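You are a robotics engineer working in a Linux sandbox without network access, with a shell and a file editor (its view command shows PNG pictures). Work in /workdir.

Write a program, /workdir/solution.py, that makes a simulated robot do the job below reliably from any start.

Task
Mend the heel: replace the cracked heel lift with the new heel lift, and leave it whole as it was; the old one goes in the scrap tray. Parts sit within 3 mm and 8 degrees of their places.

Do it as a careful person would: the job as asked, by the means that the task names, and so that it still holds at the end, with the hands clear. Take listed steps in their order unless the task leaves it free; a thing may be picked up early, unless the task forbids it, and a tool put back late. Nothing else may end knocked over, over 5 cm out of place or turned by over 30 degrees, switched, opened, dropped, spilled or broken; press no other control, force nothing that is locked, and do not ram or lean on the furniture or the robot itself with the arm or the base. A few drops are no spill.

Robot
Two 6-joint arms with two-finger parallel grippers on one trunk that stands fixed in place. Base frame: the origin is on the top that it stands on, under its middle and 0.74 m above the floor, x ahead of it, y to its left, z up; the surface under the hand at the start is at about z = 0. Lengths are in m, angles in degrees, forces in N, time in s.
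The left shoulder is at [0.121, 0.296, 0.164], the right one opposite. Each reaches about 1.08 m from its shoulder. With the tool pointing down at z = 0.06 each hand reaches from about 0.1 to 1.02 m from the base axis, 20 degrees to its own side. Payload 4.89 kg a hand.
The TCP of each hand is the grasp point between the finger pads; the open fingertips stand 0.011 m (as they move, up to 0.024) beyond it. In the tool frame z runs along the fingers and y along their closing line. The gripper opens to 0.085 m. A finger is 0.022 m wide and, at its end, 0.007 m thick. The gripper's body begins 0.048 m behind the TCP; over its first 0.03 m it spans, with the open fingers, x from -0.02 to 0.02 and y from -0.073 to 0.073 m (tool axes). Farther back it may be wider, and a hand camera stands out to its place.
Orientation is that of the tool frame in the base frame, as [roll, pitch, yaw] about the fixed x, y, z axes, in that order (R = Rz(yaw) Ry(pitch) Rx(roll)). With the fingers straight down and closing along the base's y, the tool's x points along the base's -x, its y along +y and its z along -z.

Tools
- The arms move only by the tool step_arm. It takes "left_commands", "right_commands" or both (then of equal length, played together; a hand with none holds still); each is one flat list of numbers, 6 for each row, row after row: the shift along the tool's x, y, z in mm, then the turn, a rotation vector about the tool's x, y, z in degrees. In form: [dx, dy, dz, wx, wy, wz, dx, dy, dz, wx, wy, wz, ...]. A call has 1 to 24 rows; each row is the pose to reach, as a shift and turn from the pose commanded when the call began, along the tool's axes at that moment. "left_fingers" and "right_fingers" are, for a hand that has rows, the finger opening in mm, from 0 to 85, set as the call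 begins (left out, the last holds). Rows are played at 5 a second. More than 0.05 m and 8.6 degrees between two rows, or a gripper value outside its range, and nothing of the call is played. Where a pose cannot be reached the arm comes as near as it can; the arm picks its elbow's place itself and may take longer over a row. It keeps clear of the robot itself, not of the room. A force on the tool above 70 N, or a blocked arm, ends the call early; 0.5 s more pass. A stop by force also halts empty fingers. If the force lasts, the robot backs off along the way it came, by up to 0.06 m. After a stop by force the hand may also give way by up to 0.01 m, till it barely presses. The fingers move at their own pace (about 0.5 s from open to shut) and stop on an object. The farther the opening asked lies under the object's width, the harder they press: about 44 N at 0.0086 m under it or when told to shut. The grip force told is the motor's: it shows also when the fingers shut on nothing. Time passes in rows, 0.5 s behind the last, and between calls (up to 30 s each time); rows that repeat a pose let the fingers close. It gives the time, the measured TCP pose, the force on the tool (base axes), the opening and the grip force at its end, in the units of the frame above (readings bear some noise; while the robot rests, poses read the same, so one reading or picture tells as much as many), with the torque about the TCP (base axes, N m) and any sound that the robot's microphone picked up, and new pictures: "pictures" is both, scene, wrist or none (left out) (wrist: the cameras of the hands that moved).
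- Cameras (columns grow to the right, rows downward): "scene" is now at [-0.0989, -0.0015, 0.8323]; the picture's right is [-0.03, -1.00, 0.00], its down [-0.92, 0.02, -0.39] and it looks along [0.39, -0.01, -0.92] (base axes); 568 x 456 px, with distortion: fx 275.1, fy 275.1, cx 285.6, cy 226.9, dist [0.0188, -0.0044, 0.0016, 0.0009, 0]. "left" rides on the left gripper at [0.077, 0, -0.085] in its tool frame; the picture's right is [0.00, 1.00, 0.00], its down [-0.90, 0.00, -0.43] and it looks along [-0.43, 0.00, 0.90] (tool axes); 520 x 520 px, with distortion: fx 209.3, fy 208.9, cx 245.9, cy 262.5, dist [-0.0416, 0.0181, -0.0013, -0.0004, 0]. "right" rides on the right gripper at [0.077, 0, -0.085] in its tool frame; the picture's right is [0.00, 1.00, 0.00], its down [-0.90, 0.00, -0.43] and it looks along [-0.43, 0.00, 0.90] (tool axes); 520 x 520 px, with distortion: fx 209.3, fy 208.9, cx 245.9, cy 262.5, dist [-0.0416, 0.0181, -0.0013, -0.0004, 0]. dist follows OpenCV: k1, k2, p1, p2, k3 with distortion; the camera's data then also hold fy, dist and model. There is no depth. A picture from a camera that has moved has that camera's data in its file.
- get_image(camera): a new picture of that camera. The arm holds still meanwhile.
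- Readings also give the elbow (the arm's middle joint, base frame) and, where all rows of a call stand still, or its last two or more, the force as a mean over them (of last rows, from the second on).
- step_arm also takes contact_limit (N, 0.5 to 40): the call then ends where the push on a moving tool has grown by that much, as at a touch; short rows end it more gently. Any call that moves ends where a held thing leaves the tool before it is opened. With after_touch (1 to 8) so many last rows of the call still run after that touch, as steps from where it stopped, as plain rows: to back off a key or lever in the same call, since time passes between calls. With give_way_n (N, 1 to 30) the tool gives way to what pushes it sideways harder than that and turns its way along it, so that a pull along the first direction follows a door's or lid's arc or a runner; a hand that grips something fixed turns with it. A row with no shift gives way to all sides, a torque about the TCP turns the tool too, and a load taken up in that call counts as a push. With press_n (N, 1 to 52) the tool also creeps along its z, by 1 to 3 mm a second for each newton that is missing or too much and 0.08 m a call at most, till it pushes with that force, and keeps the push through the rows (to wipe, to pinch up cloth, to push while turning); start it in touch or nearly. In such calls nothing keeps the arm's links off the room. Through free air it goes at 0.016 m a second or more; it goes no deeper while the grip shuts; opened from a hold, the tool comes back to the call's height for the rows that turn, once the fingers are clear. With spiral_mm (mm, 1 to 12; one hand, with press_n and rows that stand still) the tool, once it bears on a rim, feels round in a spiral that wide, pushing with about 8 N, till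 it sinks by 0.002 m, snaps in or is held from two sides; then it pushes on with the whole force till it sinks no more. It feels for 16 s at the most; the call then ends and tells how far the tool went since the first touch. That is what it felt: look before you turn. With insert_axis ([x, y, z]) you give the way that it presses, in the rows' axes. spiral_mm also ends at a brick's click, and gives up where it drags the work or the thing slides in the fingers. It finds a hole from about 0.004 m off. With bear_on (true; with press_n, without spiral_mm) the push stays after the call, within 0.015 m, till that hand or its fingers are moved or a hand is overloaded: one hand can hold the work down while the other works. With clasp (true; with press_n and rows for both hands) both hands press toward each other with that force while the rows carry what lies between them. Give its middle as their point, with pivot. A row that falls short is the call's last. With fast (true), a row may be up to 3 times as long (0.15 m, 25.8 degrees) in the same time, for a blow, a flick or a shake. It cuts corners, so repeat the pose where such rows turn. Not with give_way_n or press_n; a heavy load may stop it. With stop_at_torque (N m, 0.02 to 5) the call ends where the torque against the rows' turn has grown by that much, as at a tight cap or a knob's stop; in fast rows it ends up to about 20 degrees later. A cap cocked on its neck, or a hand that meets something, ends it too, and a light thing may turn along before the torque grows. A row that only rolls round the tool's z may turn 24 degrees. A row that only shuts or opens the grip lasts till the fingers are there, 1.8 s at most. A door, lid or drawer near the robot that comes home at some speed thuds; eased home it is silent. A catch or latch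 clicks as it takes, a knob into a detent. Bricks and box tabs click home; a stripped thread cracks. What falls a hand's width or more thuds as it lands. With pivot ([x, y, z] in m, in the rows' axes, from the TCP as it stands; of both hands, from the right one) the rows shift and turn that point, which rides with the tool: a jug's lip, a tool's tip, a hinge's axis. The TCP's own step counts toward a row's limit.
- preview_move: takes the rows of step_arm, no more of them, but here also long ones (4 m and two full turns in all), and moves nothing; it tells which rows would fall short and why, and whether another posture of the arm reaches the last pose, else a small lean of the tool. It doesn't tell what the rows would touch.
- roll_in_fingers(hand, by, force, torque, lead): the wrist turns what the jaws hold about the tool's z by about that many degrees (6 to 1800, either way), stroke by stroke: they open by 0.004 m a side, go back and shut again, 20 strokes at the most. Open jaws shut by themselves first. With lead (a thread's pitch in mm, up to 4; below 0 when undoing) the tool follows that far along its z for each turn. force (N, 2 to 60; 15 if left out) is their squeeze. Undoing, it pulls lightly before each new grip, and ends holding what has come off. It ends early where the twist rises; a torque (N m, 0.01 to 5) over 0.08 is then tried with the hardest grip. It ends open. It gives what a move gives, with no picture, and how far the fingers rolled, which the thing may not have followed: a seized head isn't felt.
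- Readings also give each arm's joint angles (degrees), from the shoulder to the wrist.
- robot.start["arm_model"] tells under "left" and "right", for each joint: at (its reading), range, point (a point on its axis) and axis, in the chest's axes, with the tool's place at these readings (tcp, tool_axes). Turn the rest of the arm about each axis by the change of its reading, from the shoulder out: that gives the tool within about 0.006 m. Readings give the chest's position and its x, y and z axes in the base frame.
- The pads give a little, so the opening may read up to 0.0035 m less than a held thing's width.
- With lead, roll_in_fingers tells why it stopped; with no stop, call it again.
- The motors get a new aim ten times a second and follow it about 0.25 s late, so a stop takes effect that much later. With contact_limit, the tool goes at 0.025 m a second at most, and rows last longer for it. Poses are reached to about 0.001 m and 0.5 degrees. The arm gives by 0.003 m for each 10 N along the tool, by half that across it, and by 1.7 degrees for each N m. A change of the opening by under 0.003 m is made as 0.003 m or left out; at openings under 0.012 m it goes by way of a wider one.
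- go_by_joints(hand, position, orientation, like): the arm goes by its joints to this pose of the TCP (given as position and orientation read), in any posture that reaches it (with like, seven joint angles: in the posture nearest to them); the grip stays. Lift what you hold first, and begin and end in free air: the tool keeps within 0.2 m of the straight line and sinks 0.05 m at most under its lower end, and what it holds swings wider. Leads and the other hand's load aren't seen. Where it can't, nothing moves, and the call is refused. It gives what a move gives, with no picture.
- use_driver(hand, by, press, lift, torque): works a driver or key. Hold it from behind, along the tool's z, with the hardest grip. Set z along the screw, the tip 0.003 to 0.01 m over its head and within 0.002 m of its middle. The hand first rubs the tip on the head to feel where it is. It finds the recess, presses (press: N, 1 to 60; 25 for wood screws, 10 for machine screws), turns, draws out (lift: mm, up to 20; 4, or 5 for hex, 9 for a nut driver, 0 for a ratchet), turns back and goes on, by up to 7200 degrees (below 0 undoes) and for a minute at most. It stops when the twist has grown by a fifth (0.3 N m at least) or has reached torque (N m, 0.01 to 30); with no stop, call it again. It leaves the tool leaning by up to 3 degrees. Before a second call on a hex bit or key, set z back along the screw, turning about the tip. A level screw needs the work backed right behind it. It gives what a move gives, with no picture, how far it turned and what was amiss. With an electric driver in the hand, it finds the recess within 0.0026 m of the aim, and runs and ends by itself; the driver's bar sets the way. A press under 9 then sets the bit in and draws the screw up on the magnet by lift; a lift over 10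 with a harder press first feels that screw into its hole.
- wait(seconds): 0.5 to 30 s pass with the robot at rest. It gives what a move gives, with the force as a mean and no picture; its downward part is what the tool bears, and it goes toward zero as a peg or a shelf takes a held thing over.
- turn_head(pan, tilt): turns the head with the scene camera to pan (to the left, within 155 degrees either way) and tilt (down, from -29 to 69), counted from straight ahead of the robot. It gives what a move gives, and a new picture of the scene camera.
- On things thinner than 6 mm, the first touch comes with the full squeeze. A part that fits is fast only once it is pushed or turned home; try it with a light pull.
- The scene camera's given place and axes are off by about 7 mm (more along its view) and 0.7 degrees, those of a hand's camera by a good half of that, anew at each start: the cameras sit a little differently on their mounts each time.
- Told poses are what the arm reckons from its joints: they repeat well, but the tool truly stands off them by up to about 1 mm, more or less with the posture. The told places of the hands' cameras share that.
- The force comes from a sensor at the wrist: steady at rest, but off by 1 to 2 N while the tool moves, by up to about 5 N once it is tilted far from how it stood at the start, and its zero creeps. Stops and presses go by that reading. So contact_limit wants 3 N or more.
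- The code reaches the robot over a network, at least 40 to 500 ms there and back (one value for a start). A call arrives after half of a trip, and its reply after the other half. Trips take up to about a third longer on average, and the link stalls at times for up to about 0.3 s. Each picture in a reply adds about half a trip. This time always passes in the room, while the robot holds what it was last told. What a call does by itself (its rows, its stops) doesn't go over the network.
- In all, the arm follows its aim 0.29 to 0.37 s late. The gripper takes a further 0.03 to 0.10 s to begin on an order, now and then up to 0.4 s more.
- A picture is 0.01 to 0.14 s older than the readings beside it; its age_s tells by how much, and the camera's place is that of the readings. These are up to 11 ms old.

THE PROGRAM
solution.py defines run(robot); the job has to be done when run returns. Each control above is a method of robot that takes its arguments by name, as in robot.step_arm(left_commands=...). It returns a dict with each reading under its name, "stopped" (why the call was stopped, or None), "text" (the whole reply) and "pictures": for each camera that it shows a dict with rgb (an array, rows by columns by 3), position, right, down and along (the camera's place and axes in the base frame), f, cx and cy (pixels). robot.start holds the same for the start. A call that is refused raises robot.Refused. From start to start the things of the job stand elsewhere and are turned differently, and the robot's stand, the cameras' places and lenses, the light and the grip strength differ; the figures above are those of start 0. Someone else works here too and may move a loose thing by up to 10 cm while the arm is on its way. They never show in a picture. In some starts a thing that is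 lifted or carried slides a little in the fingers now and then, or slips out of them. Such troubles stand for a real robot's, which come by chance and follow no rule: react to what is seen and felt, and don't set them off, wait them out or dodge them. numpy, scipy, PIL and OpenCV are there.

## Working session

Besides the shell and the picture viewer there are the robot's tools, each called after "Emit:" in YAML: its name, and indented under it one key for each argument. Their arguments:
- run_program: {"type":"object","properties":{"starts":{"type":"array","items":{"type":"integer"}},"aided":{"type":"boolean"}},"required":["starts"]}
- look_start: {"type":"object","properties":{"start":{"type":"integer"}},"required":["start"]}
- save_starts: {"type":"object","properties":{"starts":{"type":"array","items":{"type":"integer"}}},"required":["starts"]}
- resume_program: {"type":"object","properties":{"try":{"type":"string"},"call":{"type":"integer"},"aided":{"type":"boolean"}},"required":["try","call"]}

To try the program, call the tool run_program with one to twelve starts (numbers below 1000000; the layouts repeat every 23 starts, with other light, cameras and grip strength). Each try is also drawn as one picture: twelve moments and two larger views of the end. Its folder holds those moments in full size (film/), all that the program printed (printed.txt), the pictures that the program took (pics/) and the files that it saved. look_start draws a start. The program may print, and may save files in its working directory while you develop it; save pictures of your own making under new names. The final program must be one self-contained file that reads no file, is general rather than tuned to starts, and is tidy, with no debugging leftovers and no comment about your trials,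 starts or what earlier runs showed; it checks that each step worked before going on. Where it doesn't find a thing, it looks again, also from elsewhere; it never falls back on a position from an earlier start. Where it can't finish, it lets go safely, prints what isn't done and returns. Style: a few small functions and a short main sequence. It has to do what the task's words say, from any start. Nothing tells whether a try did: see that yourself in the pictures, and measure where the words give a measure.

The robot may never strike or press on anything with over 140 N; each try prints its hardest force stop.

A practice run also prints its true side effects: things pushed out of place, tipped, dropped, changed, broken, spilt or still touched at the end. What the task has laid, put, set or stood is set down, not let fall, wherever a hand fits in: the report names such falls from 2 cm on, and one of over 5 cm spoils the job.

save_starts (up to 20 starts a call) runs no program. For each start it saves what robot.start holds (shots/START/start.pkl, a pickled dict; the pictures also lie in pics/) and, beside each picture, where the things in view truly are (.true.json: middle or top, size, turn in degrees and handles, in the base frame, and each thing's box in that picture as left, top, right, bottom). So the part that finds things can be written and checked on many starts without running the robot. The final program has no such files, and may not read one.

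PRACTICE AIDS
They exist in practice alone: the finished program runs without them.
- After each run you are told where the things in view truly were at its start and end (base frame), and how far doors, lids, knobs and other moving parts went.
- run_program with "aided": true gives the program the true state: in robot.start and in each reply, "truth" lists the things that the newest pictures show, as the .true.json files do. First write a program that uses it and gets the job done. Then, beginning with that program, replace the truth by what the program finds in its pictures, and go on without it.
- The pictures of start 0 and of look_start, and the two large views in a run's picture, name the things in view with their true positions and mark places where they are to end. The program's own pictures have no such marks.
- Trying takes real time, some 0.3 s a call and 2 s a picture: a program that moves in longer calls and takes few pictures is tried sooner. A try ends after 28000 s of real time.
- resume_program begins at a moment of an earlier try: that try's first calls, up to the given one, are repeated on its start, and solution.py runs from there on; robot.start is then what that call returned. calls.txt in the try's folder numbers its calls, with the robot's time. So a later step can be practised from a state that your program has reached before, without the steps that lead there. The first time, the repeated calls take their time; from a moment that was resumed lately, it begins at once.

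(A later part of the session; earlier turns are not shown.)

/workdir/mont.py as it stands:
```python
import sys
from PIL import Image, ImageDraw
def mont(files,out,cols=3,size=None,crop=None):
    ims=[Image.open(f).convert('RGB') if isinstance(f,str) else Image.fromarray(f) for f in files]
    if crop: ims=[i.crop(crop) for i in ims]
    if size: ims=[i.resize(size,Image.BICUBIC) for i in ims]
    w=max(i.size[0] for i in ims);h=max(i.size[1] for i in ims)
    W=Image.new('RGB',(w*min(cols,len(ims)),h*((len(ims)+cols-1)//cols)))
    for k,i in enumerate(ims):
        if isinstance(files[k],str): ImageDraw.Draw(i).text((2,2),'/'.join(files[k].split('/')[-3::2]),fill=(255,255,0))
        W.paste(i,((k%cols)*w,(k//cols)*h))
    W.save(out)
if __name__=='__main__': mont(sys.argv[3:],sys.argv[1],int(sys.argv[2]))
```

```bash
cd /workdir && cat src/c_room.py src/d_arm.py
```

```text
# ---------------------------------------------------------------- keeping clear

UPPER_ARM, FOREARM, SIDE_OFFSET, WRIST_LINK, HAND_LENGTH = 0.425, 0.392, 0.134, 0.100, 0.242
TRAVEL = np.array([1, 1, 1, 0.002, 0.004])  # how far the hand sweeps for each unit of a pose
Box = namedtuple("Box", "middle axes half rounding")


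def box_on(place, middle, half, rounding=0.0, pitch=0.0, roll=0.0):
    return Box(to_base(place, middle), axes_of(np.r_[place[:4], pitch, roll]), np.array(half), rounding)


def on_mat(place):
    return place_at(place[0], place[1], 0.0, place[3])


def fixed_boxes():
    """The robot's head post, and bounds that keep the arms off the walls to the right and ahead."""
    origin = place_at(0, 0, 0, 0)
    return [box_on(origin, (0, 0, -0.02), (0, 0, 0.045), 0.062),
            box_on(origin, (-0.03, 0, 0.112), (0.097, 0.025, 0.014), 0.012),
            box_on(origin, (-0.06, 0, 0.45), (0, 0, 0.36), 0.036, pitch=-9),
            box_on(origin, (-0.12, 0, 0.83), (0, 0, 0), 0.11),
            box_on(origin, (0, -1.525, 0), (2, 1, 2)), box_on(origin, (1.72, 0, 0), (1, 2, 2))]


def shoe_boxes(heel):
    foot = on_mat(heel)
    return [box_on(foot, (0.022, 0, 0.004), (0.04, 0.04, 0.002), 0.006),
            box_on(foot, (0.022, 0, 0.04), (0, 0, 0.04), 0.022),
            box_on(foot, (0.008, 0, 0.105), (0.028, 0.013, 0.008), 0.02),
            box_on(foot, (0, 0, 0.15), (0.014, 0.002, 0.022)),
            box_on(foot, (0.09, 0, 0.132), (0.042, 0.03, 0.017), 0.01, pitch=-26),
            box_on(foot, (0.148, 0, 0.15), (0.027, 0.038, 0.015), 0.01),
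            box_on(foot, (0.188, 0, 0.156), (0.019, 0.024, 0.008), 0.01)]


def tray_boxes(tray):
    (a, b), h = TRAY_HALF, TRAY_RIM / 2
    walls = [((s * a, 0, h), (0.002, b, h)) for s in (1, -1)] + [((0, s * b, h), (a, 0.002, h)) for s in (1, -1)]
    return [box_on(on_mat(tray), middle, half) for middle, half in walls]


def leaflet_boxes(leaflet):
    (a, b), h = LEAFLET_HALF, LEAFLET_HEIGHT / 2
    slope = np.degrees(np.arctan2(h, b))
    return [box_on(on_mat(leaflet), (0, 0, h), (a, np.hypot(b, h), 0), 0.012, roll=slope),
            box_on(on_mat(leaflet), (0, 0.03, 0), (a, b + 0.03, 0), 0.012)]


def boxes_of(name, place):
    if name in WIDTH:
        return [box_on(place, -THICKNESS / 2 * UP, (WIDTH[name] / 2, WIDTH[name] / 2, THICKNESS / 2))]
    return {SHOE: shoe_boxes, TRAY: tray_boxes, LEAFLET: leaflet_boxes}[name](place)


def tool_axes(poses):
    poses = np.asarray(poses, float)
    angles = np.stack([poses[..., 3], 180 + poses[..., 4]], -1)
    return Rotation.from_euler("ZY", angles.reshape(-1, 2), degrees=True).as_matrix().reshape(*poses.shape[:-1], 3, 3)


def backed_off(poses, by=0.04):
    return shifted(poses, -by * tool_axes(poses)[..., 2])


def finger_reach(opening):
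    """How far the fingertips stand beyond the TCP; they swing forward as they close."""
    return np.sqrt(0.0572 ** 2 - (opening / 2 - 0.0055) ** 2) - 0.0327


def hand_balls(opening):
    """Rows of x, y, z (tool frame) and radius that cover the hand."""
    gap, tip = opening / 2, finger_reach(opening)
    finger = [(x, gap + 0.0035, tip - 0.004, 0.005) for x in (-0.007, 0.007)]
    finger += [(0, gap + 0.004, tip - back, 0.013) for back in (0.018, 0.034)]
    finger += [(0, gap + 0.016, tip - 0.054, 0.02), (0, gap, tip - 0.06, 0.022), (0, 0.054, -0.07, 0.021)]
    balls = [(x, side * y, z, radius) for x, y, z, radius in finger for side in (1, -1)]
    balls += [(0, 0, z, 0.04) for z in (-0.08, -0.105, -0.13, -0.155, -0.18)]
    balls += [(0.083, 0, -0.097, 0.025), (0.055, 0, -0.11, 0.016), (-0.037, 0, -0.1, 0.03)]
    return np.array(balls)


def arm_balls(arm, poses):
    """Balls that cover the upper arm, forearm and wrist at each pose, and the joints' slack as a gap."""
    axes = tool_axes(poses)
    wrist = poses[:, :3] - HAND_LENGTH * axes[:, :, 2]
    radius, bearing = arm.bearing(wrist)
    ahead = np.column_stack([np.cos(bearing), np.sin(bearing), 0 * bearing])
    aside = arm.sense * np.cross(ahead, UP)
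    link = arm.sense * np.cross(aside, axes[:, :, 2])
    link /= np.linalg.norm(link, axis=1, keepdims=True)
    cuff = wrist - WRIST_LINK * link - SIDE_OFFSET * aside
    out, high = np.sum((cuff - arm.base) * ahead, axis=1), cuff[:, 2] - arm.base[2]
    span = np.hypot(out, high)
    rise = np.arctan2(high, out) + np.arccos(np.clip(
        (UPPER_ARM ** 2 + span ** 2 - FOREARM ** 2) / (2 * UPPER_ARM * span), -1, 1))
    elbow = arm.base + UPPER_ARM * (np.cos(rise)[:, None] * ahead + np.sin(rise)[:, None] * UP)
    twist_left = np.arccos(np.clip(np.sum(axes[:, :, 0] * link, axis=1), -1, 1))
    slack = np.min([4 * (span - 0.155), 4 * (0.812 - span), 2 * (radius - 0.19), (2.75 - rise) / 2,
                    (twist_left - 0.11) / 4], axis=0)

    def rod(start, end, count, thickness):
        return [np.column_stack([start + t * (end - start), np.full(len(poses), thickness)])
                for t in np.linspace(0, 1, count)]

    base = arm.base + 0 * aside
    links = (rod(base - 0.14 * UP, base, 3, 0.085) + rod(base, base + 0.15 * aside, 4, 0.08)
             + rod(base + 0.138 * aside, elbow + 0.138 * aside, 9, 0.066),
             rod(elbow + 0.02 * aside, elbow + 0.15 * aside, 4, 0.064) + rod(elbow, cuff, 9, 0.052),
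             rod(cuff, cuff, 1, 0.068) + rod(cuff + 0.04 * aside, cuff + SIDE_OFFSET * aside, 3, 0.058)
             + rod(wrist - 0.115 * link, wrist, 4, 0.058) + rod(wrist - 0.02 * axes[:, :, 2], wrist, 1, 0.05))
    return [np.stack(balls, 1) for balls in links], slack


def placed(hand, poses):
    middles = poses[:, None, :3] + hand[:, :3] @ tool_axes(poses).transpose(0, 2, 1)
    return np.dstack([middles, np.broadcast_to(hand[:, 3], middles.shape[:2])])


def gap_between(balls, others):
    a, b = balls[..., :3], others[..., :3].transpose(0, 2, 1)
    squares = np.sum(a * a, axis=2, keepdims=True) + np.sum(b * b, axis=1, keepdims=True) - 2 * a @ b
    return (np.sqrt(abs(squares)) - balls[:, :, None, 3] - others[:, None, :, 3]).min(axis=(1, 2))


def gap_to_box(balls, box):
    beyond = abs((balls[..., :3] - box.middle) @ box.axes) - box.half
    return (np.linalg.norm(np.maximum(beyond, 0), axis=-1) - box.rounding - balls[..., 3]).min(axis=-1)


def clearances(arm, other, boxes, hand, poses):
    """The gaps that the arm leaves at each pose (rows) to each obstacle (columns)."""
    (upper_arm, forearm, wrist), slack = arm_balls(arm, poses)
    hand = placed(hand, poses)
    moving = np.hstack([forearm, wrist, hand])
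    bulky = moving[:, moving[0, :, 3] > 0.015]
    other_arm = np.hstack(arm_balls(other, other.pose[None])[0] + [placed(hand_balls(WIDE_OPEN), other.pose[None])])
    return np.column_stack([gap_to_box(moving, box) for box in boxes] + [
        slack, (bulky[..., 2] - bulky[..., 3]).min(axis=1),
        gap_between(hand, np.hstack([upper_arm, forearm])), gap_between(moving, other_arm)])


def ways_out(pose):
    backed = [backed_off(pose, by) for by in ((0, 0.06, 0.12) if abs(pose[4]) > 8 else (0,))]
    return backed[1:] + [np.r_[p[:2], z, p[3:]] for p in backed for z in (0.09, 0.24, 0.34, 0.44) if z > p[2] + 0.01]


def shortest_route(nodes, leg_is_clear):
    """The nodes on the way from the first node to the second, or None."""
    cost = cdist(nodes * TRAVEL, nodes * TRAVEL) + 0.05
    clear = cache(lambda a, b: leg_is_clear(nodes[a], nodes[b]))
    for _ in range(600):
        before = dijkstra(cost, indices=0, return_predecessors=True)[1]
        if before[1] < 0:
            break
        route = [1]
        while route[0] != 0:
            route.insert(0, before[route[0]])
        blocked = next((leg for leg in zip(route, route[1:]) if not clear(*leg)), None)
        if blocked is None:
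            return list(nodes[route[1:]])
        cost[blocked] = 0
    return None


def poses_along(start, goal):
    return np.linspace(start, goal, 2 + int(np.linalg.norm((goal - start) * TRAVEL) / 0.015))


def plan_path(gaps_at, start, goal):
    """Poses that lead from start to goal in straight legs, with as much room as can be had."""
    between = [np.r_[x, y, z, (start[3:] + goal[3:]) / 2]
               for x, y, z in product((0.2, 0.33, 0.46), np.arange(-0.25, 0.7, 0.15), (0.24, 0.34, 0.44, 0.6))]
    nodes = np.array([start, goal] + ways_out(start) + ways_out(goal) + between)
    at_ends = gaps_at(nodes[:2])

    def roomy(poses, margin):
        near_ends = at_ends - 0.003 + 0.2 * cdist(poses * TRAVEL, nodes[:2] * TRAVEL)[..., None]
        return np.all(gaps_at(poses) >= np.minimum(margin, near_ends.min(axis=1)), axis=1)

    for margin in (0.025, 0.012, 0.004):
        route = shortest_route(nodes[roomy(nodes, margin)], lambda a, b: roomy(poses_along(a, b), margin).all())
        if route:
            return route
    raise Setback("the arm has no clear way")


# ---------------------------------------------------------------- moving

Grip = namedtuple("Grip", "turn lean")  # at turn 0 the hand's camera is over the plate's flat end
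Load = namedtuple("Load", "name grip")
UPRIGHT = Grip(0, 0)
GIVE = 0.00042  # of the arm along the tool, for each newton


def tip_pose(point, yaw, lean, opening):
    """The tool pose whose fingertips are over a point and reach down to its height."""
    pose = np.r_[point, yaw, lean]
    axes, reach = tool_axes(pose), finger_reach(opening)
    middle, lowest = (axes @ (-0.011 * side, 0, reach) for side in (np.clip(lean / 45, -1, 1), np.sign(lean)))
    return shifted(pose, -np.r_[middle[:2], lowest[2]])


def grip_poses(name, places, grip):
    """The tool poses that hold a plate by its sides, the fingertips just above its underside."""
    toward_flat_end = 0 if grip.turn % 180 else 0.003
    hold = tip_pose((toward_flat_end, 0, 0.002 - THICKNESS), 180 + grip.turn, grip.lean, WIDTH[name])
    x, y, z, yaw = np.moveaxis(places[..., :4], -1, 0)
    aside = complex(*hold[:2]) * np.exp(1j * np.radians(yaw))
    return np.stack([x + aside.real, y + aside.imag, z + hold[2], yaw + hold[3], 0 * z + hold[4]], -1)


def load_balls(load):
    """Balls in the tool frame that cover a held plate."""
    pose = grip_poses(load.name, place_at(0, 0, THICKNESS / 2, 0), load.grip)
    rim = plate_rim(WIDTH[load.name] - 0.007)[0][::4]
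    return np.pad((rim - pose[:3]) @ tool_axes(pose), ((0, 0), (0, 1)), constant_values=0.006)


class Arm:
    def __init__(self, robot, side):
        self.robot, self.side, self.reply = robot, side, robot.start
        self.sense = 1 if side == "left" else -1
        self.base = np.add(robot.start["chest position"], robot.start["arm_model"][side]["point"][0])
        self.mount = np.zeros(6)
        self.load = None
        self.sounds = ""
        self.haven = None  # the pose in free air from which the hand has gone close to things

    def read(self, what):
        return np.array(self.reply[f"{self.side}_{what}"])

    def bearing(self, wrist):
        """A wrist's distance from the arm's base axis, and the heading of the arm for it."""
        x, y = (wrist - self.base)[..., :2].T
        radius = np.maximum(np.hypot(x, y), SIDE_OFFSET)
        return radius, np.arctan2(y, x) + self.sense * np.arcsin(SIDE_OFFSET / radius)

    def unwound(self, poses):
        """The same poses, with their yaw counted so that the last joint stays within its range."""
        poses = np.array(poses, float)
        heading = np.degrees(self.bearing(backed_off(poses, HAND_LENGTH)[..., :3])[1])
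        poses[..., 3] = heading + wrap(poses[..., 3] - heading)
        return poses

    def way_to(self, poses):
        return np.linalg.norm((self.unwound(poses) - self.pose) * TRAVEL, axis=-1)

    @property
    def axes(self):
        return Rotation.from_euler("xyz", self.read("orientation"), degrees=True).as_matrix()

    @property
    def pose(self):
        axes = self.axes
        yaw, lean = np.arctan2(-axes[0, 1], axes[1, 1]), np.arctan2(axes[2, 0], -axes[2, 2])
        return self.unwound(np.r_[self.read("position"), np.degrees([yaw, lean])])

    @property
    def opening(self):
        return float(np.clip(self.read("opening"), 0, WIDE_OPEN))

    def has_lost_load(self):
        return self.load and self.opening < WIDTH[self.load.name] - 0.008

    def look(self):
        return View(self.robot.get_image(camera=self.side)["pictures"][self.side], self.mount)

    def play(self, rows, opening=None, **options):
        """One call of step_arm; gives why it stopped early, if it did."""
        options[f"{self.side}_commands"] = np.ravel(rows).tolist()
        if opening is not None:
            options[f"{self.side}_fingers"] = 1000 * min(opening, WIDE_OPEN)
        self.reply = self.robot.step_arm(**options)
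        self.sounds += "".join(line for line in self.reply["text"].splitlines() if line.startswith("heard"))
        if self.has_lost_load():
            raise Setback(f"the {self.load.name} has left the fingers")
        return self.reply["stopped"]

    def stay(self, rows=2, **options):
        return self.play(np.zeros((rows, 6)), **options)

    def rows_to(self, poses):
        turns = Rotation.from_matrix(self.axes.T @ tool_axes(poses)).as_rotvec(degrees=True)
        return np.column_stack([1000 * (poses[:, :3] - self.read("position")) @ self.axes, turns])

    def move(self, goal, stride=0.035, **options):
        """Go straight to a pose; gives why the arm stopped on the way, if it did."""
        goal = self.unwound(goal)
        for _ in range(8):
            way = goal - self.pose
            count = int(max(np.linalg.norm(way[:3]) / stride, np.linalg.norm(way[3:]) / 7)) + 1
            stopped = self.play(self.rows_to(np.linspace(self.pose, goal, count + 1)[1:25]), **options)
            if stopped and "left the tool" in stopped and not self.load:
                continue
            if stopped or count <= 24:
                return stopped
        return "the arm does not get on"

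    def reach(self, goal, **options):
        stopped = self.move(goal, **options)
        if stopped or self.way_to(goal) > 0.012:
            raise Setback(f"the {self.side} hand fell short ({stopped or 'out of reach'})")

    def feel(self, height, force=4, stride=0.0015):
        """Go slowly up or down to a height until something resists; tells whether it did."""
        return bool(self.move(np.r_[self.pose[:2], height, self.pose[3:]], stride, contact_limit=force))

    def press(self, force, rows=8, **options):
        """Push along the tool and ease off again."""
        idle = self.read("force")[2]
        self.stay(rows, press_n=force, **options)
        self.play([0, 0, -1000 * GIVE * max(self.read("force")[2] - idle, 0), 0, 0, 0])


class Bench:
    """The working arm, the idle one, and what is known of the things around them."""

    def __init__(self, robot):
        self.robot = robot
        self.arm, self.idle = Arm(robot, "left"), Arm(robot, "right")
        self.places = {}  # the shoe's place is that of the tip on a whole heel
        self.lost = set()  # things that have to be looked for before they are handled
        self.bare = np.zeros(table_grid(0.0).shape[:2], np.float32)

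    def seat(self, name):
        """A plate's place in the heel."""
        return shifted(self.places[SHOE], (LEVEL[name] - LEVEL[TIP]) * THICKNESS * UP)

    def over_pins(self):
        """The place of a plate that hangs just clear of the pins."""
        return shifted(self.seat(NEW), (PIN_LENGTH + 0.012) * UP)

    def in_tray(self, place):
        tray = self.places[TRAY]
        x, y, z = (place[:3] - tray[:3]) @ axes_of(tray)
        return box_outline(TRAY_HALF, x, y) < -0.015 and z < 0

    def open_mat(self, name, places):
        """How far the mat is free for the named plate around each of the places."""
        grid, bare = table_grid(0.0), self.bare > 0.5
        for other in sorted(self.places.keys() - {SHOE, LEAFLET}, key=lambda other: other != name):
            radius = 0.085 if other == TRAY else 0.045
            bare[np.linalg.norm(grid - self.places[other][:3], axis=-1) < radius] = other == name
        cells = np.moveaxis(places[..., :2] - grid[0, 0, :2], -1, 0) / TABLE_CELL + 1
        return ndimage.map_coordinates(ndimage.distance_transform_edt(np.pad(bare, 1), TABLE_CELL), cells, order=1)

    def boxes(self, but=None):
        held = self.arm.load and self.arm.load.name
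        boxes = [box for name, place in self.places.items() if name not in (held, but) for box in boxes_of(name, place)]
        unknown_table = [box_on(place_at(0, 0, 0, 0), (0, 0, 0), (2, 2, LEAFLET_HEIGHT))]
        return fixed_boxes() + (boxes or unknown_table)

    def room(self, opening, poses, but=None, approach=(0, 0.04)):
        """The least gap that the arm leaves at each pose and on the last of its way there."""
        gaps = [clearances(self.arm, self.idle, self.boxes(but), hand_balls(opening),
                           backed_off(poses, by).reshape(-1, 5)) for by in approach]
        return np.min(gaps, axis=(0, 2)).reshape(poses.shape[:-1])


def follow_path(arm, other, boxes, goal):
    """Go to a pose around the obstacles; where it is narrow, go slowly and stop at a touch."""
    hand = np.vstack([hand_balls(arm.opening)] + ([load_balls(arm.load)] if arm.load else []))
    for pose in plan_path(partial(clearances, arm, other, boxes, hand), arm.pose, arm.unwound(goal)):
        swept = placed(hand, poses_along(arm.pose, pose)[1:])
        narrow = min(gap_to_box(swept, box).min() for box in boxes) < 0.01
        arm.haven = arm.pose if narrow else None
        arm.reach(pose, **(dict(stride=0.01, contact_limit=12) if narrow else {}))
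    arm.haven = goal


def travel(bench, goal):
    follow_path(bench.arm, bench.idle, bench.boxes(), goal)


def park_idle_arm(bench):
    follow_path(bench.idle, bench.arm, bench.boxes(), np.array([0.105, -0.125, 0.70, 40, 0]))
```

```bash
cd /workdir && cat src/e_find.py
```

```text
# ---------------------------------------------------------------- finding

TABLE_SPOTS = np.array([(0.42, 0.50), (0.40, 0.15), (0.40, -0.15), (0.20, -0.18), (0.22, 0.10)])
CAMERA = (0.077, 0, -0.085)
SURE, PLAUSIBLE = 0.78, 0.62  # scores of a sighting

# Where the rubber tip is to be in the tool frame, and the tool's turn, to see it from many sides.
HEEL_VIEWS = [((0.04, 0, 0.09), -140), ((0.02, 0, 0.04), -140), ((0.06, 0.08, 0.06), -70), ((0.11, 0, 0.06), -70),
              ((0.06, -0.08, 0.06), -70), ((0.03, 0.07, 0.06), 0), ((-0.05, 0, 0.15), 0), ((0, 0, 0.04), 0)]


def viewpoints(bench, spot):
    """Poses from which the hand's camera faces a spot; open views and short ways come first."""
    def cost(pose):
        camera = pose[:3] + tool_axes(pose) @ CAMERA
        line_of_sight = np.linspace(np.r_[spot[:2], 0, 0.04], np.r_[camera, 0], 25)[6:]
        hidden = min(gap_to_box(line_of_sight, box) for box in boxes) < 0
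        return hidden + pose[2] + arm.way_to(pose)

    arm, boxes = bench.arm, bench.boxes()
    above = [np.r_[spot[:2], z, arm.pose[3] + turn, 0] for z in (0.24, 0.34) for turn in range(0, 360, 45)]
    poses = np.array([shifted(pose, by * tool_axes(pose)[:, 0]) for pose in above for by in (0, 0.08)])
    return sorted(poses[bench.room(WIDE_OPEN, poses) > 0.025], key=cost)


def look_around(bench, spots, each=1):
    """Yield views of the given spots from above, noting where the mat is bare."""
    for spot in spots:
        for pose in viewpoints(bench, spot)[:4 * each:4]:
            travel(bench, pose)
            view = bench.arm.look()
            bench.bare = np.maximum(bench.bare, view.shows([MAT], table_grid(0.0))[0])
            yield view


def survey(bench):
    """Find the shoe and the leaflet, and see roughly where the tray and the new lift lie."""
    park_idle_arm(bench)
    views = [*map(View, bench.robot.start["pictures"].values()), *look_around(bench, TABLE_SPOTS)]
    match_new = partial(match_plate, name=NEW, grid=table_grid(THICKNESS / 2))
    matches = {SHOE: best_of(map(match_shoe, views)), TRAY: best_of(map(match_tray, views)),
               NEW: best_of(map(match_new, views)), LEAFLET: match_leaflet(bench.bare)}
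    if matches[SHOE][0] < PLAUSIBLE:
        raise Setback(f"the {SHOE} is not seen")
    bench.places = {name: place for name, (_, place) in matches.items()}
    bench.lost = {TRAY, NEW}


def sight_tip(view, near):
    """The rubber tip's place on the heel as this view has it, or None."""
    grid = level_grid(near[:2], (0.06, 0.06), HEEL_HEIGHT - 0.003, 0.001)
    blob = match_plate(view, TIP, grid, near[3] + np.arange(-12, 13, 3))[1]
    share, place = fit_plate(view, plate_edges(TIP), shifted(blob, 0.003 * UP), (0.01, 0.01, 0.01, 10, 0, 0),
                             find_silhouette, reaches=(10, 6, 4, 3))
    return place if share > 0.7 else None


def touch_top(bench):
    """Bring the shut fingertips down on the rubber tip; gives the height at which they meet it."""
    arm, top = bench.arm, bench.places[SHOE]
    pose = tip_pose(top[:3], top[3] + 180, 0, SHUT)
    travel(bench, backed_off(pose, 0.025))
    arm.stay(opening=SHUT)
    arm.reach(backed_off(pose, 0.012), stride=0.005, contact_limit=8)
    if not arm.feel(pose[2] - 0.009, stride=0.001):
        raise Setback("the top of the heel is not felt")
    return arm.pose[2] - finger_reach(SHUT)


def gauge_heel(bench):
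    """Measure the heel's place from several sides, and with it how the hand's camera sits."""
    arm, views, places = bench.arm, [], []
    arm.stay(1, opening=WIDE_OPEN)
    for offset, turn in HEEL_VIEWS:
        heel = bench.places[SHOE]
        pose = np.r_[heel[:2], HEEL_HEIGHT, heel[3] + 180 + turn, 0]
        pose = shifted(pose, -tool_axes(pose) @ offset)
        if bench.room(WIDE_OPEN, pose) < 0.015:
            continue
        travel(bench, pose)
        view = arm.look()
        place = sight_tip(view, heel)
        if place is not None:
            views.append(view)
            places.append(place)
            bench.places[SHOE] = place_at(*np.median(places, axis=0)[:2], HEEL_HEIGHT, place[3])
    if len(views) < 5:
        raise Setback(f"the {TIP} is not seen from enough sides")
    arm.mount, bench.places[SHOE] = calibrate(views, places, touch_top(bench))
    bench.places.update({name: bench.seat(name) for name in (TIP, NARROW, MEDIUM, CRACKED)})


def on_heel(place):
    return place[2] > HEEL_HEIGHT / 2


def sight_lying(bench, view, name, grid):
    """Score and place of a plate that lies on the mat or in the tray, within a grid."""
    taken = [bench.places[other] for other in WIDTH.keys() - bench.lost - {name}]
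    score, blob = match_plate(view, name, grid, taken=taken)
    height = THICKNESS + TRAY_FLOOR * bench.in_tray(blob)
    guesses = [place_at(*blob[:2], height, blob[3] + turn) for turn in (0, 90, 180, 270)]
    share, place = best_fit(view, plate_edges(name), guesses, (0.01, 0.01, 0, 20, 0, 0))
    return min(2 * score, (score + share) / 2), place


def sight_on_pins(bench, view, name):
    """Score and place of a plate that is somewhere on the pins."""
    seat = bench.seat(name)
    guesses = [shifted(seat, rise * UP) for rise in np.arange(0, bench.over_pins()[2] - seat[2] - 0.01, 0.004)]
    share, place = best_fit(view, plate_edges(name), guesses, (0.002, 0.002, 0.004, 2, 0, 0))
    score = view.shows([name], level_grid(place[:2], (0.015, 0.015), place[2], 0.002))[0].mean()
    return min(2 * score, share - 0.1), place


def sight_anywhere(bench, view, name):
    if name == TRAY:
        return match_tray(view)
    lying = sight_lying(bench, view, name, table_grid(THICKNESS / 2, 0.003))
    return best_of([lying, sight_on_pins(bench, view, name)]) if on_heel(bench.places[name]) else lying


def locate(bench, name):
    """A thing's place. A lost one is looked for where it last was, then all over the table."""
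    if name in bench.lost:
        last = bench.places[name]
        found = (PLAUSIBLE, last if on_heel(last) else None)
        elsewhere = sorted(TABLE_SPOTS, key=partial(apart, last))
        for view in chain(look_around(bench, [last], each=2), look_around(bench, elsewhere)):
            found = best_of([found, sight_anywhere(bench, view, name)])
            if found[0] > SURE:
                break
        if found[1] is None:
            raise Setback(f"the {name} is not seen")
        bench.places[name] = found[1]
        bench.lost.discard(name)
    return bench.places[name]


def plate_still_there(bench, name):
    """Look at a lying plate from close by; tells whether it is where it was expected."""
    expected = bench.places[name]
    grid = level_grid(expected[:2], (0.15, 0.15), expected[2] - THICKNESS / 2, 0.0015)
    score, place = sight_lying(bench, bench.arm.look(), name, grid)
    unmoved = score > PLAUSIBLE and apart(place, expected) < 0.005 and abs(wrap(place[3] - expected[3])) < 6
    if unmoved or score > SURE:
        bench.places[name] = place
    else:
        bench.lost.add(name)
    return unmoved


def tray_still_there(bench):
    """Look at the tray from close by, where the hand hides a good part of it."""
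    score, place = match_tray(bench.arm.look())
    return score > 0.4 and apart(place, bench.places[TRAY]) < 0.015


def sight_load(arm, expected):
    """The place of the held plate, which may have slid along the pads or tipped between them."""
    guesses = [np.r_[to_base(expected, (along, 0, 0)), expected[3:]] for along in np.linspace(-0.009, 0.009, 7)]
    edges = plate_edges(arm.load.name, arm.opening)
    share, place = best_fit(arm.look(), edges, guesses, (0.01, 0.002, 0.003, 2, 5, 0))
    if abs(place[4] + arm.pose[4]) < 3.5:
        place[4] = -arm.pose[4]
    return place if share > 0.75 else None
```

```bash
cd /workdir && cat src/f_job.py src/z_dev.py
```

```text
# ---------------------------------------------------------------- handling

SQUARE_GRIPS = [Grip(turn, lean) for lean in (0, 15, -15, 30, -30) for turn in (0, 180, 90, 270)]
PLAY = 0.016  # of the open fingers around a plate


def raised_to(places, z):
    return shifted(places, (z - places[..., 2:3]) * UP)


def approach_pose(bench, name, place, grip):
    """The pose in free air from which the hand goes straight to a plate's place."""
    if on_heel(place):
        return grip_poses(name, raised_to(place, bench.over_pins()[2] + 0.012), grip)
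    return shifted(backed_off(grip_poses(name, place, grip)), 0.004 * UP)


def grip_room(bench, name, places, grip, play=PLAY):
    return bench.room(WIDTH[name] + play, grip_poses(name, places, grip), but=name)


def choose_grip(bench, name, wanted):
    """One of the wanted grips if there is room for it, else another square one, else None."""
    place = bench.places[name]
    others, least = ([UPRIGHT], 0.002) if on_heel(place) else (SQUARE_GRIPS, 0.011)
    return next((grip for grip in wanted + others if grip_room(bench, name, place, grip) > least), None)


def touch_poses(bench, name):
    """A choice of roomy poses with the shut fingertips on top of a plate."""
    points = to_base(bench.places[name], level_grid((0, 0), (0.013, 0.013), 0.0, 0.013).reshape(-1, 3))
    leans = (-45, -30, -15, 0, 15, 30, 45, 60, 68)
    poses = np.array([tip_pose(point, yaw, lean, SHUT) for lean, yaw, point in product(leans, range(0, 360, 15), points)])
    gaps = bench.room(SHUT, poses, but=name)
    roomy = poses[gaps > min(gaps.max() - 0.008, 0.012)]
    return roomy[::len(roomy) // 60 + 1]


def openness(bench, name, places):
    """How well a plate could be got at in each place: the room for a grip and the room overhead."""
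    for_grip = np.max([grip_room(bench, name, places, grip) - 0.0002 * abs(grip.lean) for grip in SQUARE_GRIPS], axis=0)
    overhead = places[..., None, :4] * (1, 1, 0, 0) + (0, 0, 0.14, 0)
    headroom = np.min([gap_to_box(overhead, box) for box in bench.boxes(name)], axis=0)
    return np.clip(for_grip, 0, 0.025) + 0.5 * np.minimum(headroom, 0.09)


def plan_drag(bench, name):
    """A pose that touches a plate, and a clear shift along the mat that brings it more into the open."""
    poses = touch_poses(bench, name)
    ways = np.array([[place_at(length * np.cos(heading), length * np.sin(heading), 0, 0)
                      for heading in np.radians(range(0, 360, 15))] for length in np.arange(0, 0.17, 0.02)])
    places = bench.places[name] + ways
    for_hand = bench.room(SHUT, poses[:, None, None] + ways[..., :5], but=name)
    for_plate = bench.open_mat(name, places) - WIDTH[name] / 2 + 0.005
    gaps = np.minimum.accumulate(np.minimum(for_hand, for_plate), axis=1)
    merit = openness(bench, name, places) - 0.02 * np.linalg.norm(ways, axis=-1)
    gain = (merit - merit[0]) * np.clip(gaps - 0.001, 0, 0.012) * (1 - abs(poses[:, 4, None, None]) / 200)
    if gain.max() <= 0:
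        raise Setback(f"there is no room to get at the {name}")
    pose, length, heading = np.unravel_index(gain.argmax(), gain.shape)
    return poses[pose], ways[length, heading, :3]


def drag_out(bench, name):
    """Slide a plate into the open with the fingertips."""
    arm, place = bench.arm, bench.places[name]
    pose, shift = plan_drag(bench, name)
    arm.stay(1, opening=SHUT)
    travel(bench, backed_off(pose))
    if plate_still_there(bench, name):
        arm.reach(shifted(pose, 0.006 * UP), stride=0.005, contact_limit=8)
        bench.lost.add(name)
        if not arm.feel(pose[2] - 0.006):
            raise Setback(f"the {name} is not felt")
        arm.reach(shifted(arm.pose, -0.002 * UP))
        arm.reach(shifted(arm.pose, shift), stride=0.005, contact_limit=15)
        arm.haven = backed_off(shifted(pose, shift))
        arm.reach(arm.haven, stride=0.01)
        bench.places[name] = shifted(place, shift)
        bench.lost.discard(name)


def pick_up(bench, name, grip):
    """Draw a plate off the pins, or pick it up from the mat if it still lies where it was seen."""
    arm = bench.arm
    arm.stay(1, opening=WIDTH[name] + PLAY)
    travel(bench, approach_pose(bench, name, bench.places[name], grip))
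    if not (on_heel(bench.places[name]) or plate_still_there(bench, name)):
        return
    place = bench.places[name]
    arm.haven = approach_pose(bench, name, place, grip)
    bench.lost.add(name)
    arm.reach(grip_poses(name, place, grip), stride=0.005, contact_limit=8)
    arm.stay(4, opening=WIDTH[name] - 0.014)
    if abs(arm.opening - WIDTH[name]) > 0.004:
        arm.stay(3, opening=WIDTH[name] + PLAY)
        raise Setback(f"the fingers have not closed on the {name}")
    arm.load = Load(name, grip)
    bench.lost.discard(name)
    arm.reach(arm.haven, stride=0.003 if on_heel(place) else 0.01)


def let_go(bench, place):
    """Open the fingers around a plate that has been set down at a place, and back away from it."""
    arm = bench.arm
    bench.places[arm.load.name], arm.load = place, None
    arm.stay(3, opening=arm.opening + 0.01)
    arm.reach(arm.haven, stride=0.012)


def lay_down(bench, place):
    """Lower the held plate until it is borne, and let go of it there."""
    arm = bench.arm
    pose = grip_poses(arm.load.name, place, arm.load.grip)
    touched = arm.move(shifted(pose, 0.01 * UP), stride=0.005, contact_limit=5) or arm.feel(pose[2] - 0.008)
    if not touched or arm.pose[2] > pose[2] + 0.015:
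        bench.bare[np.linalg.norm(table_grid(0.0) - place[:3], axis=-1) < 0.05] = 0
        raise Setback(f"the {arm.load.name} is not borne where it should be")
    let_go(bench, place)


def free_place(bench, next_grip):
    """An open place nearby where the held plate can be set down and taken again in the next grip."""
    (name, grip), hand = bench.arm.load, bench.arm.pose
    yaw = hand[3] - 180 - grip.turn
    places = np.array([place_at(*spot, yaw + turn)
                       for spot in table_grid(THICKNESS, 0.025).reshape(-1, 3) for turn in (0, 60, -60)])
    places = places[bench.open_mat(name, places) > 0.055]
    gaps = np.min([grip_room(bench, name, places, either) for either in {grip, next_grip}], axis=0)
    way = bench.arm.way_to(raised_to(grip_poses(name, places, grip), hand[2]))
    merit = 3 * np.minimum(bench.open_mat(name, places), 0.08) + 15 * np.minimum(gaps, 0.03) - way
    if not np.any(gaps > 0.012):
        raise Setback(f"there is no room to set the {name} down")
    return best_of(zip(merit[gaps > 0.012], places[gaps > 0.012]))[1]


def put_aside(bench, next_grip=UPRIGHT):
    name, grip = bench.arm.load
    place = free_place(bench, next_grip)
    travel(bench, approach_pose(bench, name, place, grip))
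    lay_down(bench, place)


def take(bench, name, wanted):
    """Get a plate into one of the wanted grips, by way of the open mat if it lies awkwardly."""
    for _ in range(14):
        if bench.arm.load in [Load(name, grip) for grip in wanted]:
            return
        if bench.arm.load:
            put_aside(bench, wanted[0])
        locate(bench, name)
        grip = choose_grip(bench, name, wanted)
        if grip:
            pick_up(bench, name, grip)
        elif not on_heel(bench.places[name]):
            drag_out(bench, name)
    raise Setback(f"the {name} cannot be gripped as needed")


# ---------------------------------------------------------------- the steps of the job

def set_aside(bench, name):
    if bench.arm.load or on_heel(locate(bench, name)):
        take(bench, name, [UPRIGHT])
        put_aside(bench)


def tray_place(bench, grip):
    """The room there is, and the best place, for laying the cracked lift in the tray."""
    tray = on_mat(bench.places[TRAY])
    places = np.array([place_at(*to_base(tray, (x, y, TRAY_FLOOR + THICKNESS)), tray[3] + turn)
                       for x, y, turn in product((0, 0.018, -0.018), (0, 0.01, -0.01), np.arange(0, 360, 22.5))])
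    gaps = np.minimum(grip_room(bench, CRACKED, places, grip, play=0.01), 0.01)
    way = bench.arm.way_to(grip_poses(CRACKED, places, grip))
    best = np.argmax(gaps - 0.1 * np.linalg.norm((places - tray)[:, :2], axis=1) - 0.002 * way)
    return gaps[best], places[best]


def go_over_tray(bench):
    """Bring the held plate over the tray; gives the place where it is to lie."""
    locate(bench, TRAY)
    gap, place = tray_place(bench, bench.arm.load.grip)
    if gap < 0.001:
        raise Setback(f"there is no room over the {TRAY}")
    travel(bench, approach_pose(bench, CRACKED, place, bench.arm.load.grip))
    return place


def lay_in_tray(bench):
    bench.lost.add(TRAY)
    locate(bench, TRAY)
    room = {lean: tray_place(bench, Grip(0, lean))[0] for lean in (0, 20, -20, 35, -35)}
    leans = [lean for lean in room if room[lean] > max(room.values()) - 0.002]
    take(bench, CRACKED, [Grip(turn, lean) for lean in leans for turn in (0, 180)])
    place = go_over_tray(bench)
    if not tray_still_there(bench):
        bench.lost.add(TRAY)
        place = go_over_tray(bench)
    lay_down(bench, place)


def scrap(bench):
    """Lay the cracked lift in the scrap tray, and see that it lies there."""
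    if bench.arm.load or not bench.in_tray(locate(bench, CRACKED)):
        lay_in_tray(bench)
        plate_still_there(bench, CRACKED)
    if not bench.in_tray(locate(bench, CRACKED)):
        raise Setback(f"the {CRACKED} is not in the {TRAY}")


def carried(pose, place, target):
    """The tool pose that brings a plate, held upright at pose, from place to target."""
    turned = np.r_[pose[:3], pose[3] + wrap(target[3] - place[3]), pose[4] - (target[4] - place[4])]
    hold = (place[:3] - pose[:3]) @ tool_axes(pose)
    return np.r_[target[:3] - tool_axes(turned) @ hold, turned[3:]]


def line_up(bench, name):
    """Bring the held plate over the pins by sight; gives the tool pose for that."""
    arm, target = bench.arm, bench.over_pins()
    aim = grip_poses(name, target, UPRIGHT)
    travel(bench, approach_pose(bench, name, target, UPRIGHT))
    for _ in range(4):
        seen = sight_load(arm, shifted(target, arm.pose[:3] - aim[:3]))
        if seen is None:
            break
        before, aim = aim, carried(arm.pose, seen, target)
        if np.linalg.norm(arm.pose[:3] - before[:3]) < 0.003 and apart(aim, before) < 0.001:
            return aim
        arm.reach(aim, stride=0.005, contact_limit=8)
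    put_aside(bench)
    raise Setback(f"the {name} does not sit well in the fingers")


def fit_on(bench, name):
    """Thread a plate on the pins, down to the one below."""
    arm = bench.arm
    take(bench, name, [UPRIGHT])
    above = line_up(bench, name)
    seated = above[2] + bench.seat(name)[2] - bench.over_pins()[2]
    on_points = seated + PIN_LENGTH - LEVEL[name] * THICKNESS
    for nudge in range(3):
        arm.move(raised_to(above if nudge == 0 else arm.pose, seated - 0.005), stride=0.002, contact_limit=6)
        if arm.pose[2] > seated + 0.002:
            arm.press(14, **(dict(spiral_mm=4) if nudge == 1 and arm.pose[2] > on_points - 0.004 else {}))
        if arm.pose[2] < seated + 0.003:
            let_go(bench, bench.seat(name))
            return
    raise Setback(f"the {name} does not go down on the pins")


def fasten_tip(bench):
    """Fit the rubber tip, press it until it snaps on, and check that the heel is as high as it was."""
    arm, height = bench.arm, bench.places[SHOE][2]
    fit_on(bench, TIP)
    bench.lost.add(TIP)
    if touch_top(bench) > height + 0.0035:
        raise Setback(f"the {TIP} has missed the pins")
    arm.sounds = ""
    for force in (35, 52):
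        if "snap" not in arm.sounds:
            arm.press(force, rows=12)
    if abs(touch_top(bench) - height) > (0.0015 if "snap" in arm.sounds else 0.0008):
        raise Setback("the heel is not as high as it was")
    bench.lost.discard(TIP)


def withdraw(bench):
    """Set down what the hand still holds, and raise it clear of the work."""
    if bench.arm.load:
        put_aside(bench)
    travel(bench, raised_to(viewpoints(bench, TABLE_SPOTS[1])[0], 0.4))
    bench.arm.stay(opening=WIDE_OPEN)


def recover(bench):
    """Note a plate that has left the fingers, and bring the hand back to free air."""
    arm = bench.arm
    if arm.has_lost_load():
        name, arm.load = arm.load.name, None
        below = place_at(*arm.pose[:2], THICKNESS, 0)
        bench.places[name] = bench.seat(name) if apart(below, bench.places[SHOE]) < 0.025 else below
        bench.lost.add(name)
    if arm.haven is not None and arm.way_to(arm.haven) > 0.005:
        arm.move(arm.haven, stride=0.005, contact_limit=25)


def attempt(bench, what, step):
    for _ in range(7):
        try:
            recover(bench)
            step(bench)
            return True
        except (Setback, bench.robot.Refused) as setback:
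            print(f"{what}: {setback}")
    return False


def run(robot):
    bench = Bench(robot)
    steps = [("find the things", survey), ("measure the heel", gauge_heel)]
    steps += [(f"set the {name} aside", partial(set_aside, name=name)) for name in (TIP, NARROW, MEDIUM)]
    steps += [(f"lay the {CRACKED} in the {TRAY}", scrap)]
    steps += [(f"fit the {name}", partial(fit_on, name=name)) for name in (NEW, MEDIUM, NARROW)]
    steps += [(f"fasten the {TIP}", fasten_tip)]
    while steps and attempt(bench, *steps[0]):
        steps.pop(0)
    attempt(bench, "clear the hand", withdraw)
    print("Not done: " + "; ".join(what for what, _ in steps) if steps else "The heel is mended.")


# ======== development logging
import pickle, time as _time
np.set_printoptions(suppress=True, linewidth=200, precision=4)
_LOG = []
import builtins
_FILE = open('log.txt', 'w') if __name__ != 'solution' else None
def print(*a):
    builtins.print(*a, file=_FILE, flush=True)
    if not str(a[0]).startswith((' ', 'STEP')): builtins.print(*a)
def _f(v):
    if isinstance(v, np.ndarray) and v.ndim == 1 and len(v) in (5, 6): return '[' + ' '.join('%.1f' % x for x in np.r_[v[:3] * 1000, v[3:]]) + ']'
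    if isinstance(v, Grip): return f'G({v.turn},{v.lean})'
    if isinstance(v, (tuple, list)): return '(' + ', '.join(_f(x) for x in v[:6]) + ')'
    if isinstance(v, (float, np.floating)): return '%.4g' % v
    if v is None or isinstance(v, (str, bool, int, np.bool_)): return str(v)
    return '.'
_N = [0]
_play = Arm.play
def _play2(self, rows, opening=None, **o):
    _N[0] += 1
    try: return _play(self, rows, opening, **o)
    finally:
        r = self.reply
        extra = [l for l in r['text'].split('\n') if not l.startswith(('left_', 'right_', 't:', 'chest', 'head', 'left joints', 'right joints', 'stops so'))]
        extra = [l.replace('the force on the tool changed by as much as was asked; the commanded pose now lies on the row\'s line, as far along as the tool got', 'TOUCH') for l in extra]
        if self.load:
            for t in r.get('truth') or []:
                if t['name'] == self.load.name: extra.insert(0, 'IN %s y%.0f t%s' % (np.round(1000 * (np.array(t['centre']) - self.pose[:3]) @ self.axes, 0), wrap(t['yaw'] + 180 - self.pose[3]), t['tilt']))
        print(f'   #{_N[0]} {self.side[0]} t={r["t"]}', _f(self.pose), 'F', r[self.side + '_force'], 'o', r[self.side + '_opening'], o or '', extra or '')
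Arm.play = _play2
def _look(self):
    _N[0] += 1
    r = self.robot.get_image(camera=self.side)
    T = {t['name']: t for t in r.get('truth') or []}
    _LOG.append(dict(pic=r['pictures'][self.side], mount=self.mount.copy(), pose=self.pose, truth=T, n=_N[0], side=self.side, opening=self.opening, load=self.load and self.load.name))
    print(f'   #{_N[0]} LOOK {len(_LOG) - 1}', {k[:3]: (*[round(1000 * x) for x in t['centre']], t['yaw'], t['tilt']) for k, t in T.items() if k in WIDTH or k == TRAY} or '')
    return View(r['pictures'][self.side], self.mount)
Arm.look = _look
def _wrap(name):
    if name not in globals(): return
    fn = globals()[name]
    def g(*a, **k):
        t = _time.process_time(); out = fn(*a, **k); t = _time.process_time() - t
        print('  ', name, ' '.join(s for s in map(_f, list(a) + list(k.values())) if s != '.' and name != 'calibrate'), '->', _f(out), '(%.1fs)' % t if t > 1 else '')
        return out
    globals()[name] = g
for _n in 'match_leaflet match_tray sight_tip touch_top sight_lying sight_on_pins sight_load choose_grip free_place line_up calibrate plan_drag plate_still_there go_over_tray'.split(): _wrap(_n)
_attempt = attempt
def attempt(bench, what, step):
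    print('STEP', what); return _attempt(bench, what, step)
_run = run
def run(robot):
    try: _run(robot)
    finally: pickle.dump(_LOG, open('log.pkl', 'wb'))
```

```bash
cd /workdir && cat ar.sh && ls runs/015_start4 runs/015_start4/pics | head -100 && cat runs/015_start4/printed.txt | head -30; ./ar.sh runs/015_start4 "has left" 8 40 med 260
```

```text
#!/bin/bash
# ar.sh run pattern before after [keep]
f=runs/$1/log.txt; n=$(grep -n -m1 -- "$2" $f | cut -d: -f1)
tail -n +$((n-$3)) $f | head -$(($3+$4)) | python3 -c "
import sys,re
for l in sys.stdin:
    if 'LOOK' in l: l=l.split('{')[0]+' '.join(re.findall(r\"'(?:${5:-new})': \([^)]*\)\",l))
    for a,b in ((\"'hardest press of base, trunk or arm so far: \",'H'),('the commanded pose is now the measured one',''),(' heel lift',''),('contact_limit','cl'),('stopped in row',''),(' (left hand)',''),(' 0.0 0.0]',']'),(\"'\",'')): l=l.replace(a,b)
    print(l.strip()[:${6:-200}])"
runs/015_start4:
calls.txt
film
film.png
log.pkl
log.txt
pics
printed.txt
solution.py

runs/015_start4/pics:
000_left.json
000_left.png
000_right.json
000_right.png
000_scene.json
000_scene.png
004_left.json
004_left.png
006_left.json
006_left.png
009_left.json
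009_left.png
011_left.json
011_left.png
014_left.json
014_left.png
018_left.json
018_left.png
021_left.json
021_left.png
023_left.json
023_left.png
025_left.json
025_left.png
028_left.json
028_left.png
030_left.json
030_left.png
033_left.json
033_left.png
035_left.json
035_left.png
091_left.json
091_left.png
102_left.json
102_left.png
108_left.json
108_left.png
111_left.json
111_left.png
114_left.json
114_left.png
128_left.json
128_left.png
136_left.json
136_left.png
138_left.json
138_left.png
147_left.json
147_left.png
156_left.json
156_left.png
159_left.json
159_left.png
161_left.json
161_left.png
165_left.json
165_left.png
167_left.json
167_left.png
170_left.json
170_left.png
172_left.json
172_left.png
176_left.json
176_left.png
178_left.json
178_left.png
181_left.json
181_left.png
183_left.json
183_left.png
187_left.json
187_left.png
189_left.json
189_left.png
192_left.json
192_left.png
194_left.json
194_left.png
198_left.json
198_left.png
200_left.json
200_left.png
203_left.json
203_left.png
205_left.json
205_left.png
208_left.json
fit the medium heel lift: the medium heel lift has left the fingers
fit the medium heel lift: the medium heel lift cannot be gripped as needed
fit the medium heel lift: the medium heel lift cannot be gripped as needed
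fit the medium heel lift: the medium heel lift cannot be gripped as needed
fit the medium heel lift: the medium heel lift cannot be gripped as needed
fit the medium heel lift: the medium heel lift cannot be gripped as needed
fit the medium heel lift: the medium heel lift cannot be gripped as needed
Not done: fit the medium heel lift; fit the narrow heel lift; fasten the rubber heel tipgrep: runs/runs/015_start4/log.txt: No such file or directory
tail: invalid number of lines: ‘+-8’
```

```bash
cd /workdir && ./ar.sh 015_start4 "has left" 14 60 med 260; python3 mont.py m0.png 2 runs/015_start4/pics/156_left.png runs/015_start4/pics/159_left.png runs/015_start4/pics/161_left.png runs/015_start4/pics/165_left.png
```

```text
#115 l t=210.2 [229.0 206.8 217.6 90.1 0.0] F [0.8, 0.6, 0.3] o 0.0644
STEP fit the medium
choose_grip medium (G(0,0)) -> G(0,0)
#116 l t=211.8 [229.1 206.8 217.4 90.1 0.0] F [0.8, 0.8, -0.1] o 0.0683
#117 l t=214.5 [72.9 148.5 240.7 29.7 0.1] F [0.7, -0.1, 0.1] o 0.0683
#118 l t=216.3 [71.8 149.5 66.4 29.8 0.2] F [0.4, -0.1, 0.2] o 0.0683
#119 LOOK 21 med: (75, 150, 5, -150.0, 0)
sight_lying medium -> (1.053, [75.2 149.4 10.0 -149.9])
plate_still_there medium -> True
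#120 l t=219.3 [73.3 147.5 23.3 30.2 -0.1] F [1.2, 0.0, 0.4] o 0.0683 {cl: 8}
#121 l t=221.1 [73.3 147.5 23.4 30.2 -0.1] F [0.6, 0.0, 0.6] o 0.0517
#122 l t=222.8 [72.8 147.8 66.7 30.2 -0.1] F [0.2, 0.0, -0.3] o 0.0517  [IN [-2. -0. 19.] y-0 t0]
#123 l t=224.6 [73.5 147.8 239.9 30.2 0.0] F [0.5, 0.1, -0.5] o 0.0517  [IN [-3. -0. 19.] y-0 t0]
#124 l t=226.7 [194.1 192.6 223.0 76.3 0.1] F [0.5, -0.7, -0.3] o 0.0384  [IN [ -7.  38. 214.] y34 t10,  8: the held thing left the tool; ]
fit the medium: the medium has left the fingers
#125 l t=228.9 [125.9 151.1 239.9 31.2 0.1] F [0.8, -0.2, -0.3] o 0.0384
#126 LOOK 22 med: (158, 208, 9, -70.0, 10)
sight_lying medium -> (0.9229, [160.3 209.3 10.0 -64.3])
choose_grip medium (G(0,0)) -> None
plan_drag medium -> ([137.8 212.4 36.7 30.0 -30.0], .) (1.4s)
#127 l t=232.2 [125.9 151.1 239.8 31.3 0.2] F [0.8, -0.3, 0.0] o 0.0156
#128 l t=234.2 [120.9 202.8 71.3 29.9 -30.2] F [0.9, -0.5, 0.1] o 0.0156
#129 LOOK 23 med: (158, 208, 9, -70.0, 10)
sight_lying medium -> (0.4827, [159.0 208.5 10.0 17.3])
plate_still_there medium -> False
#130 l t=236.4 [160.2 208.6 240.1 30.0 -0.2] F [0.3, 0.2, 0.8] o 0.0156
#131 LOOK 24 med: (158, 208, 9, -70.0, 10)
sight_lying medium -> (1.005, [159.5 208.9 10.0 -68.1])
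choose_grip medium (G(0,0)) -> None
plan_drag medium -> ([137.5 213.1 36.7 30.0 -30.0], .) (1.5s)
#132 l t=239.6 [160.0 208.8 240.1 30.1 -0.2] F [0.1, 0.4, 0.4] o 0.0156
#133 l t=241.4 [119.5 203.7 71.9 30.0 -29.9] F [1.2, -0.5, -0.6] o 0.0156
#134 LOOK 25 med: (158, 208, 9, -70.0, 10)
sight_lying medium -> (0.4962, [159.2 208.0 10.0 18.4])
plate_still_there medium -> False
#135 l t=243.7 [159.8 208.7 239.5 30.1 0.0] F [0.1, -0.1, 0.0] o 0.0156
#136 LOOK 26 med: (158, 208, 9, -70.0, 10)
sight_lying medium -> (1.006, [159.4 208.7 10.0 -67.9])
choose_grip medium (G(0,0)) -> None
plan_drag medium -> ([137.4 212.9 36.7 30.0 -30.0], .) (1.4s)
#137 l t=246.8 [159.9 208.7 239.4 30.1 -0.0] F [0.0, 0.1, 0.0] o 0.0156
#138 l t=248.7 [120.0 203.4 71.5 29.8 -30.0] F [1.5, -0.4, -0.8] o 0.0156
#139 LOOK 27 med: (158, 208, 9, -70.0, 10)
sight_lying medium -> (0.488, [159.3 208.3 10.0 18.1])
plate_still_there medium -> False
#140 l t=250.9 [159.1 208.6 240.0 29.8 -0.0] F [0.6, -1.1, -0.3] o 0.0156
#141 LOOK 28 med: (158, 208, 9, -70.0, 10)
sight_lying medium -> (1.005, [159.3 208.5 10.0 -68.2])
choose_grip medium (G(0,0)) -> None
plan_drag medium -> ([137.3 212.9 36.7 30.0 -30.0], .) (1.4s)
#142 l t=254.0 [159.2 208.7 239.9 29.8 0.0] F [0.8, -0.8, 0.2] o 0.0156
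#143 l t=255.8 [119.9 203.2 71.8 29.8 -30.0] F [0.8, -0.2, -0.5] o 0.0156
#144 LOOK 29 med: (158, 208, 9, -70.0, 10)
sight_lying medium -> (0.4799, [159.2 209.1 10.0 16.2])
plate_still_there medium -> False
#145 l t=258.1 [159.5 207.8 239.7 30.0 -0.1] F [0.6, 0.4, 0.3] o 0.0156
#146 LOOK 30 med: (158, 208, 9, -70.0, 10)
sight_lying medium -> (1.003, [159.4 208.8 10.0 -68.0])
choose_grip medium (G(0,0)) -> None
plan_drag medium -> ([137.4 213.0 36.7 30.0 -30.0], .) (1.5s)
#147 l t=261.3 [159.7 207.8 239.6 30.0 0.1] F [0.4, 0.1, 0.8] o 0.0156
#148 l t=263.1 [119.7 203.4 72.1 29.8 -30.0] F [1.6, -0.2, -0.3] o 0.0156
#149 LOOK 31 med: (158, 208, 9, -70.0, 10)
sight_lying medium -> (0.471, [159.0 207.6 10.0 19.6])
plate_still_there medium -> False
#150 l t=265.3 [159.6 208.3 239.1 29.9 -0.1] F [0.5, 0.0, -0.5] o 0.0156
#151 LOOK 32 med: (158, 208, 9, -70.0, 10)
sight_lying medium -> (1.004, [159.5 208.5 10.0 -68.2])
choose_grip medium (G(0,0)) -> None
plan_drag medium -> ([137.6 212.8 36.7 30.0 -30.0], .) (1.6s)
#152 l t=268.6 [159.8 208.4 239.1 30.0 -0.1] F [0.4, 0.0, -0.2] o 0.0156
#153 l t=270.5 [120.2 202.8 71.9 29.9 -29.9] F [1.5, 0.3, -0.4] o 0.0156
#154 LOOK 33 med: (158, 208, 9, -70.0, 10)
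sight_lying medium -> (0.4842, [159.0 207.8 10.0 19.8])
```

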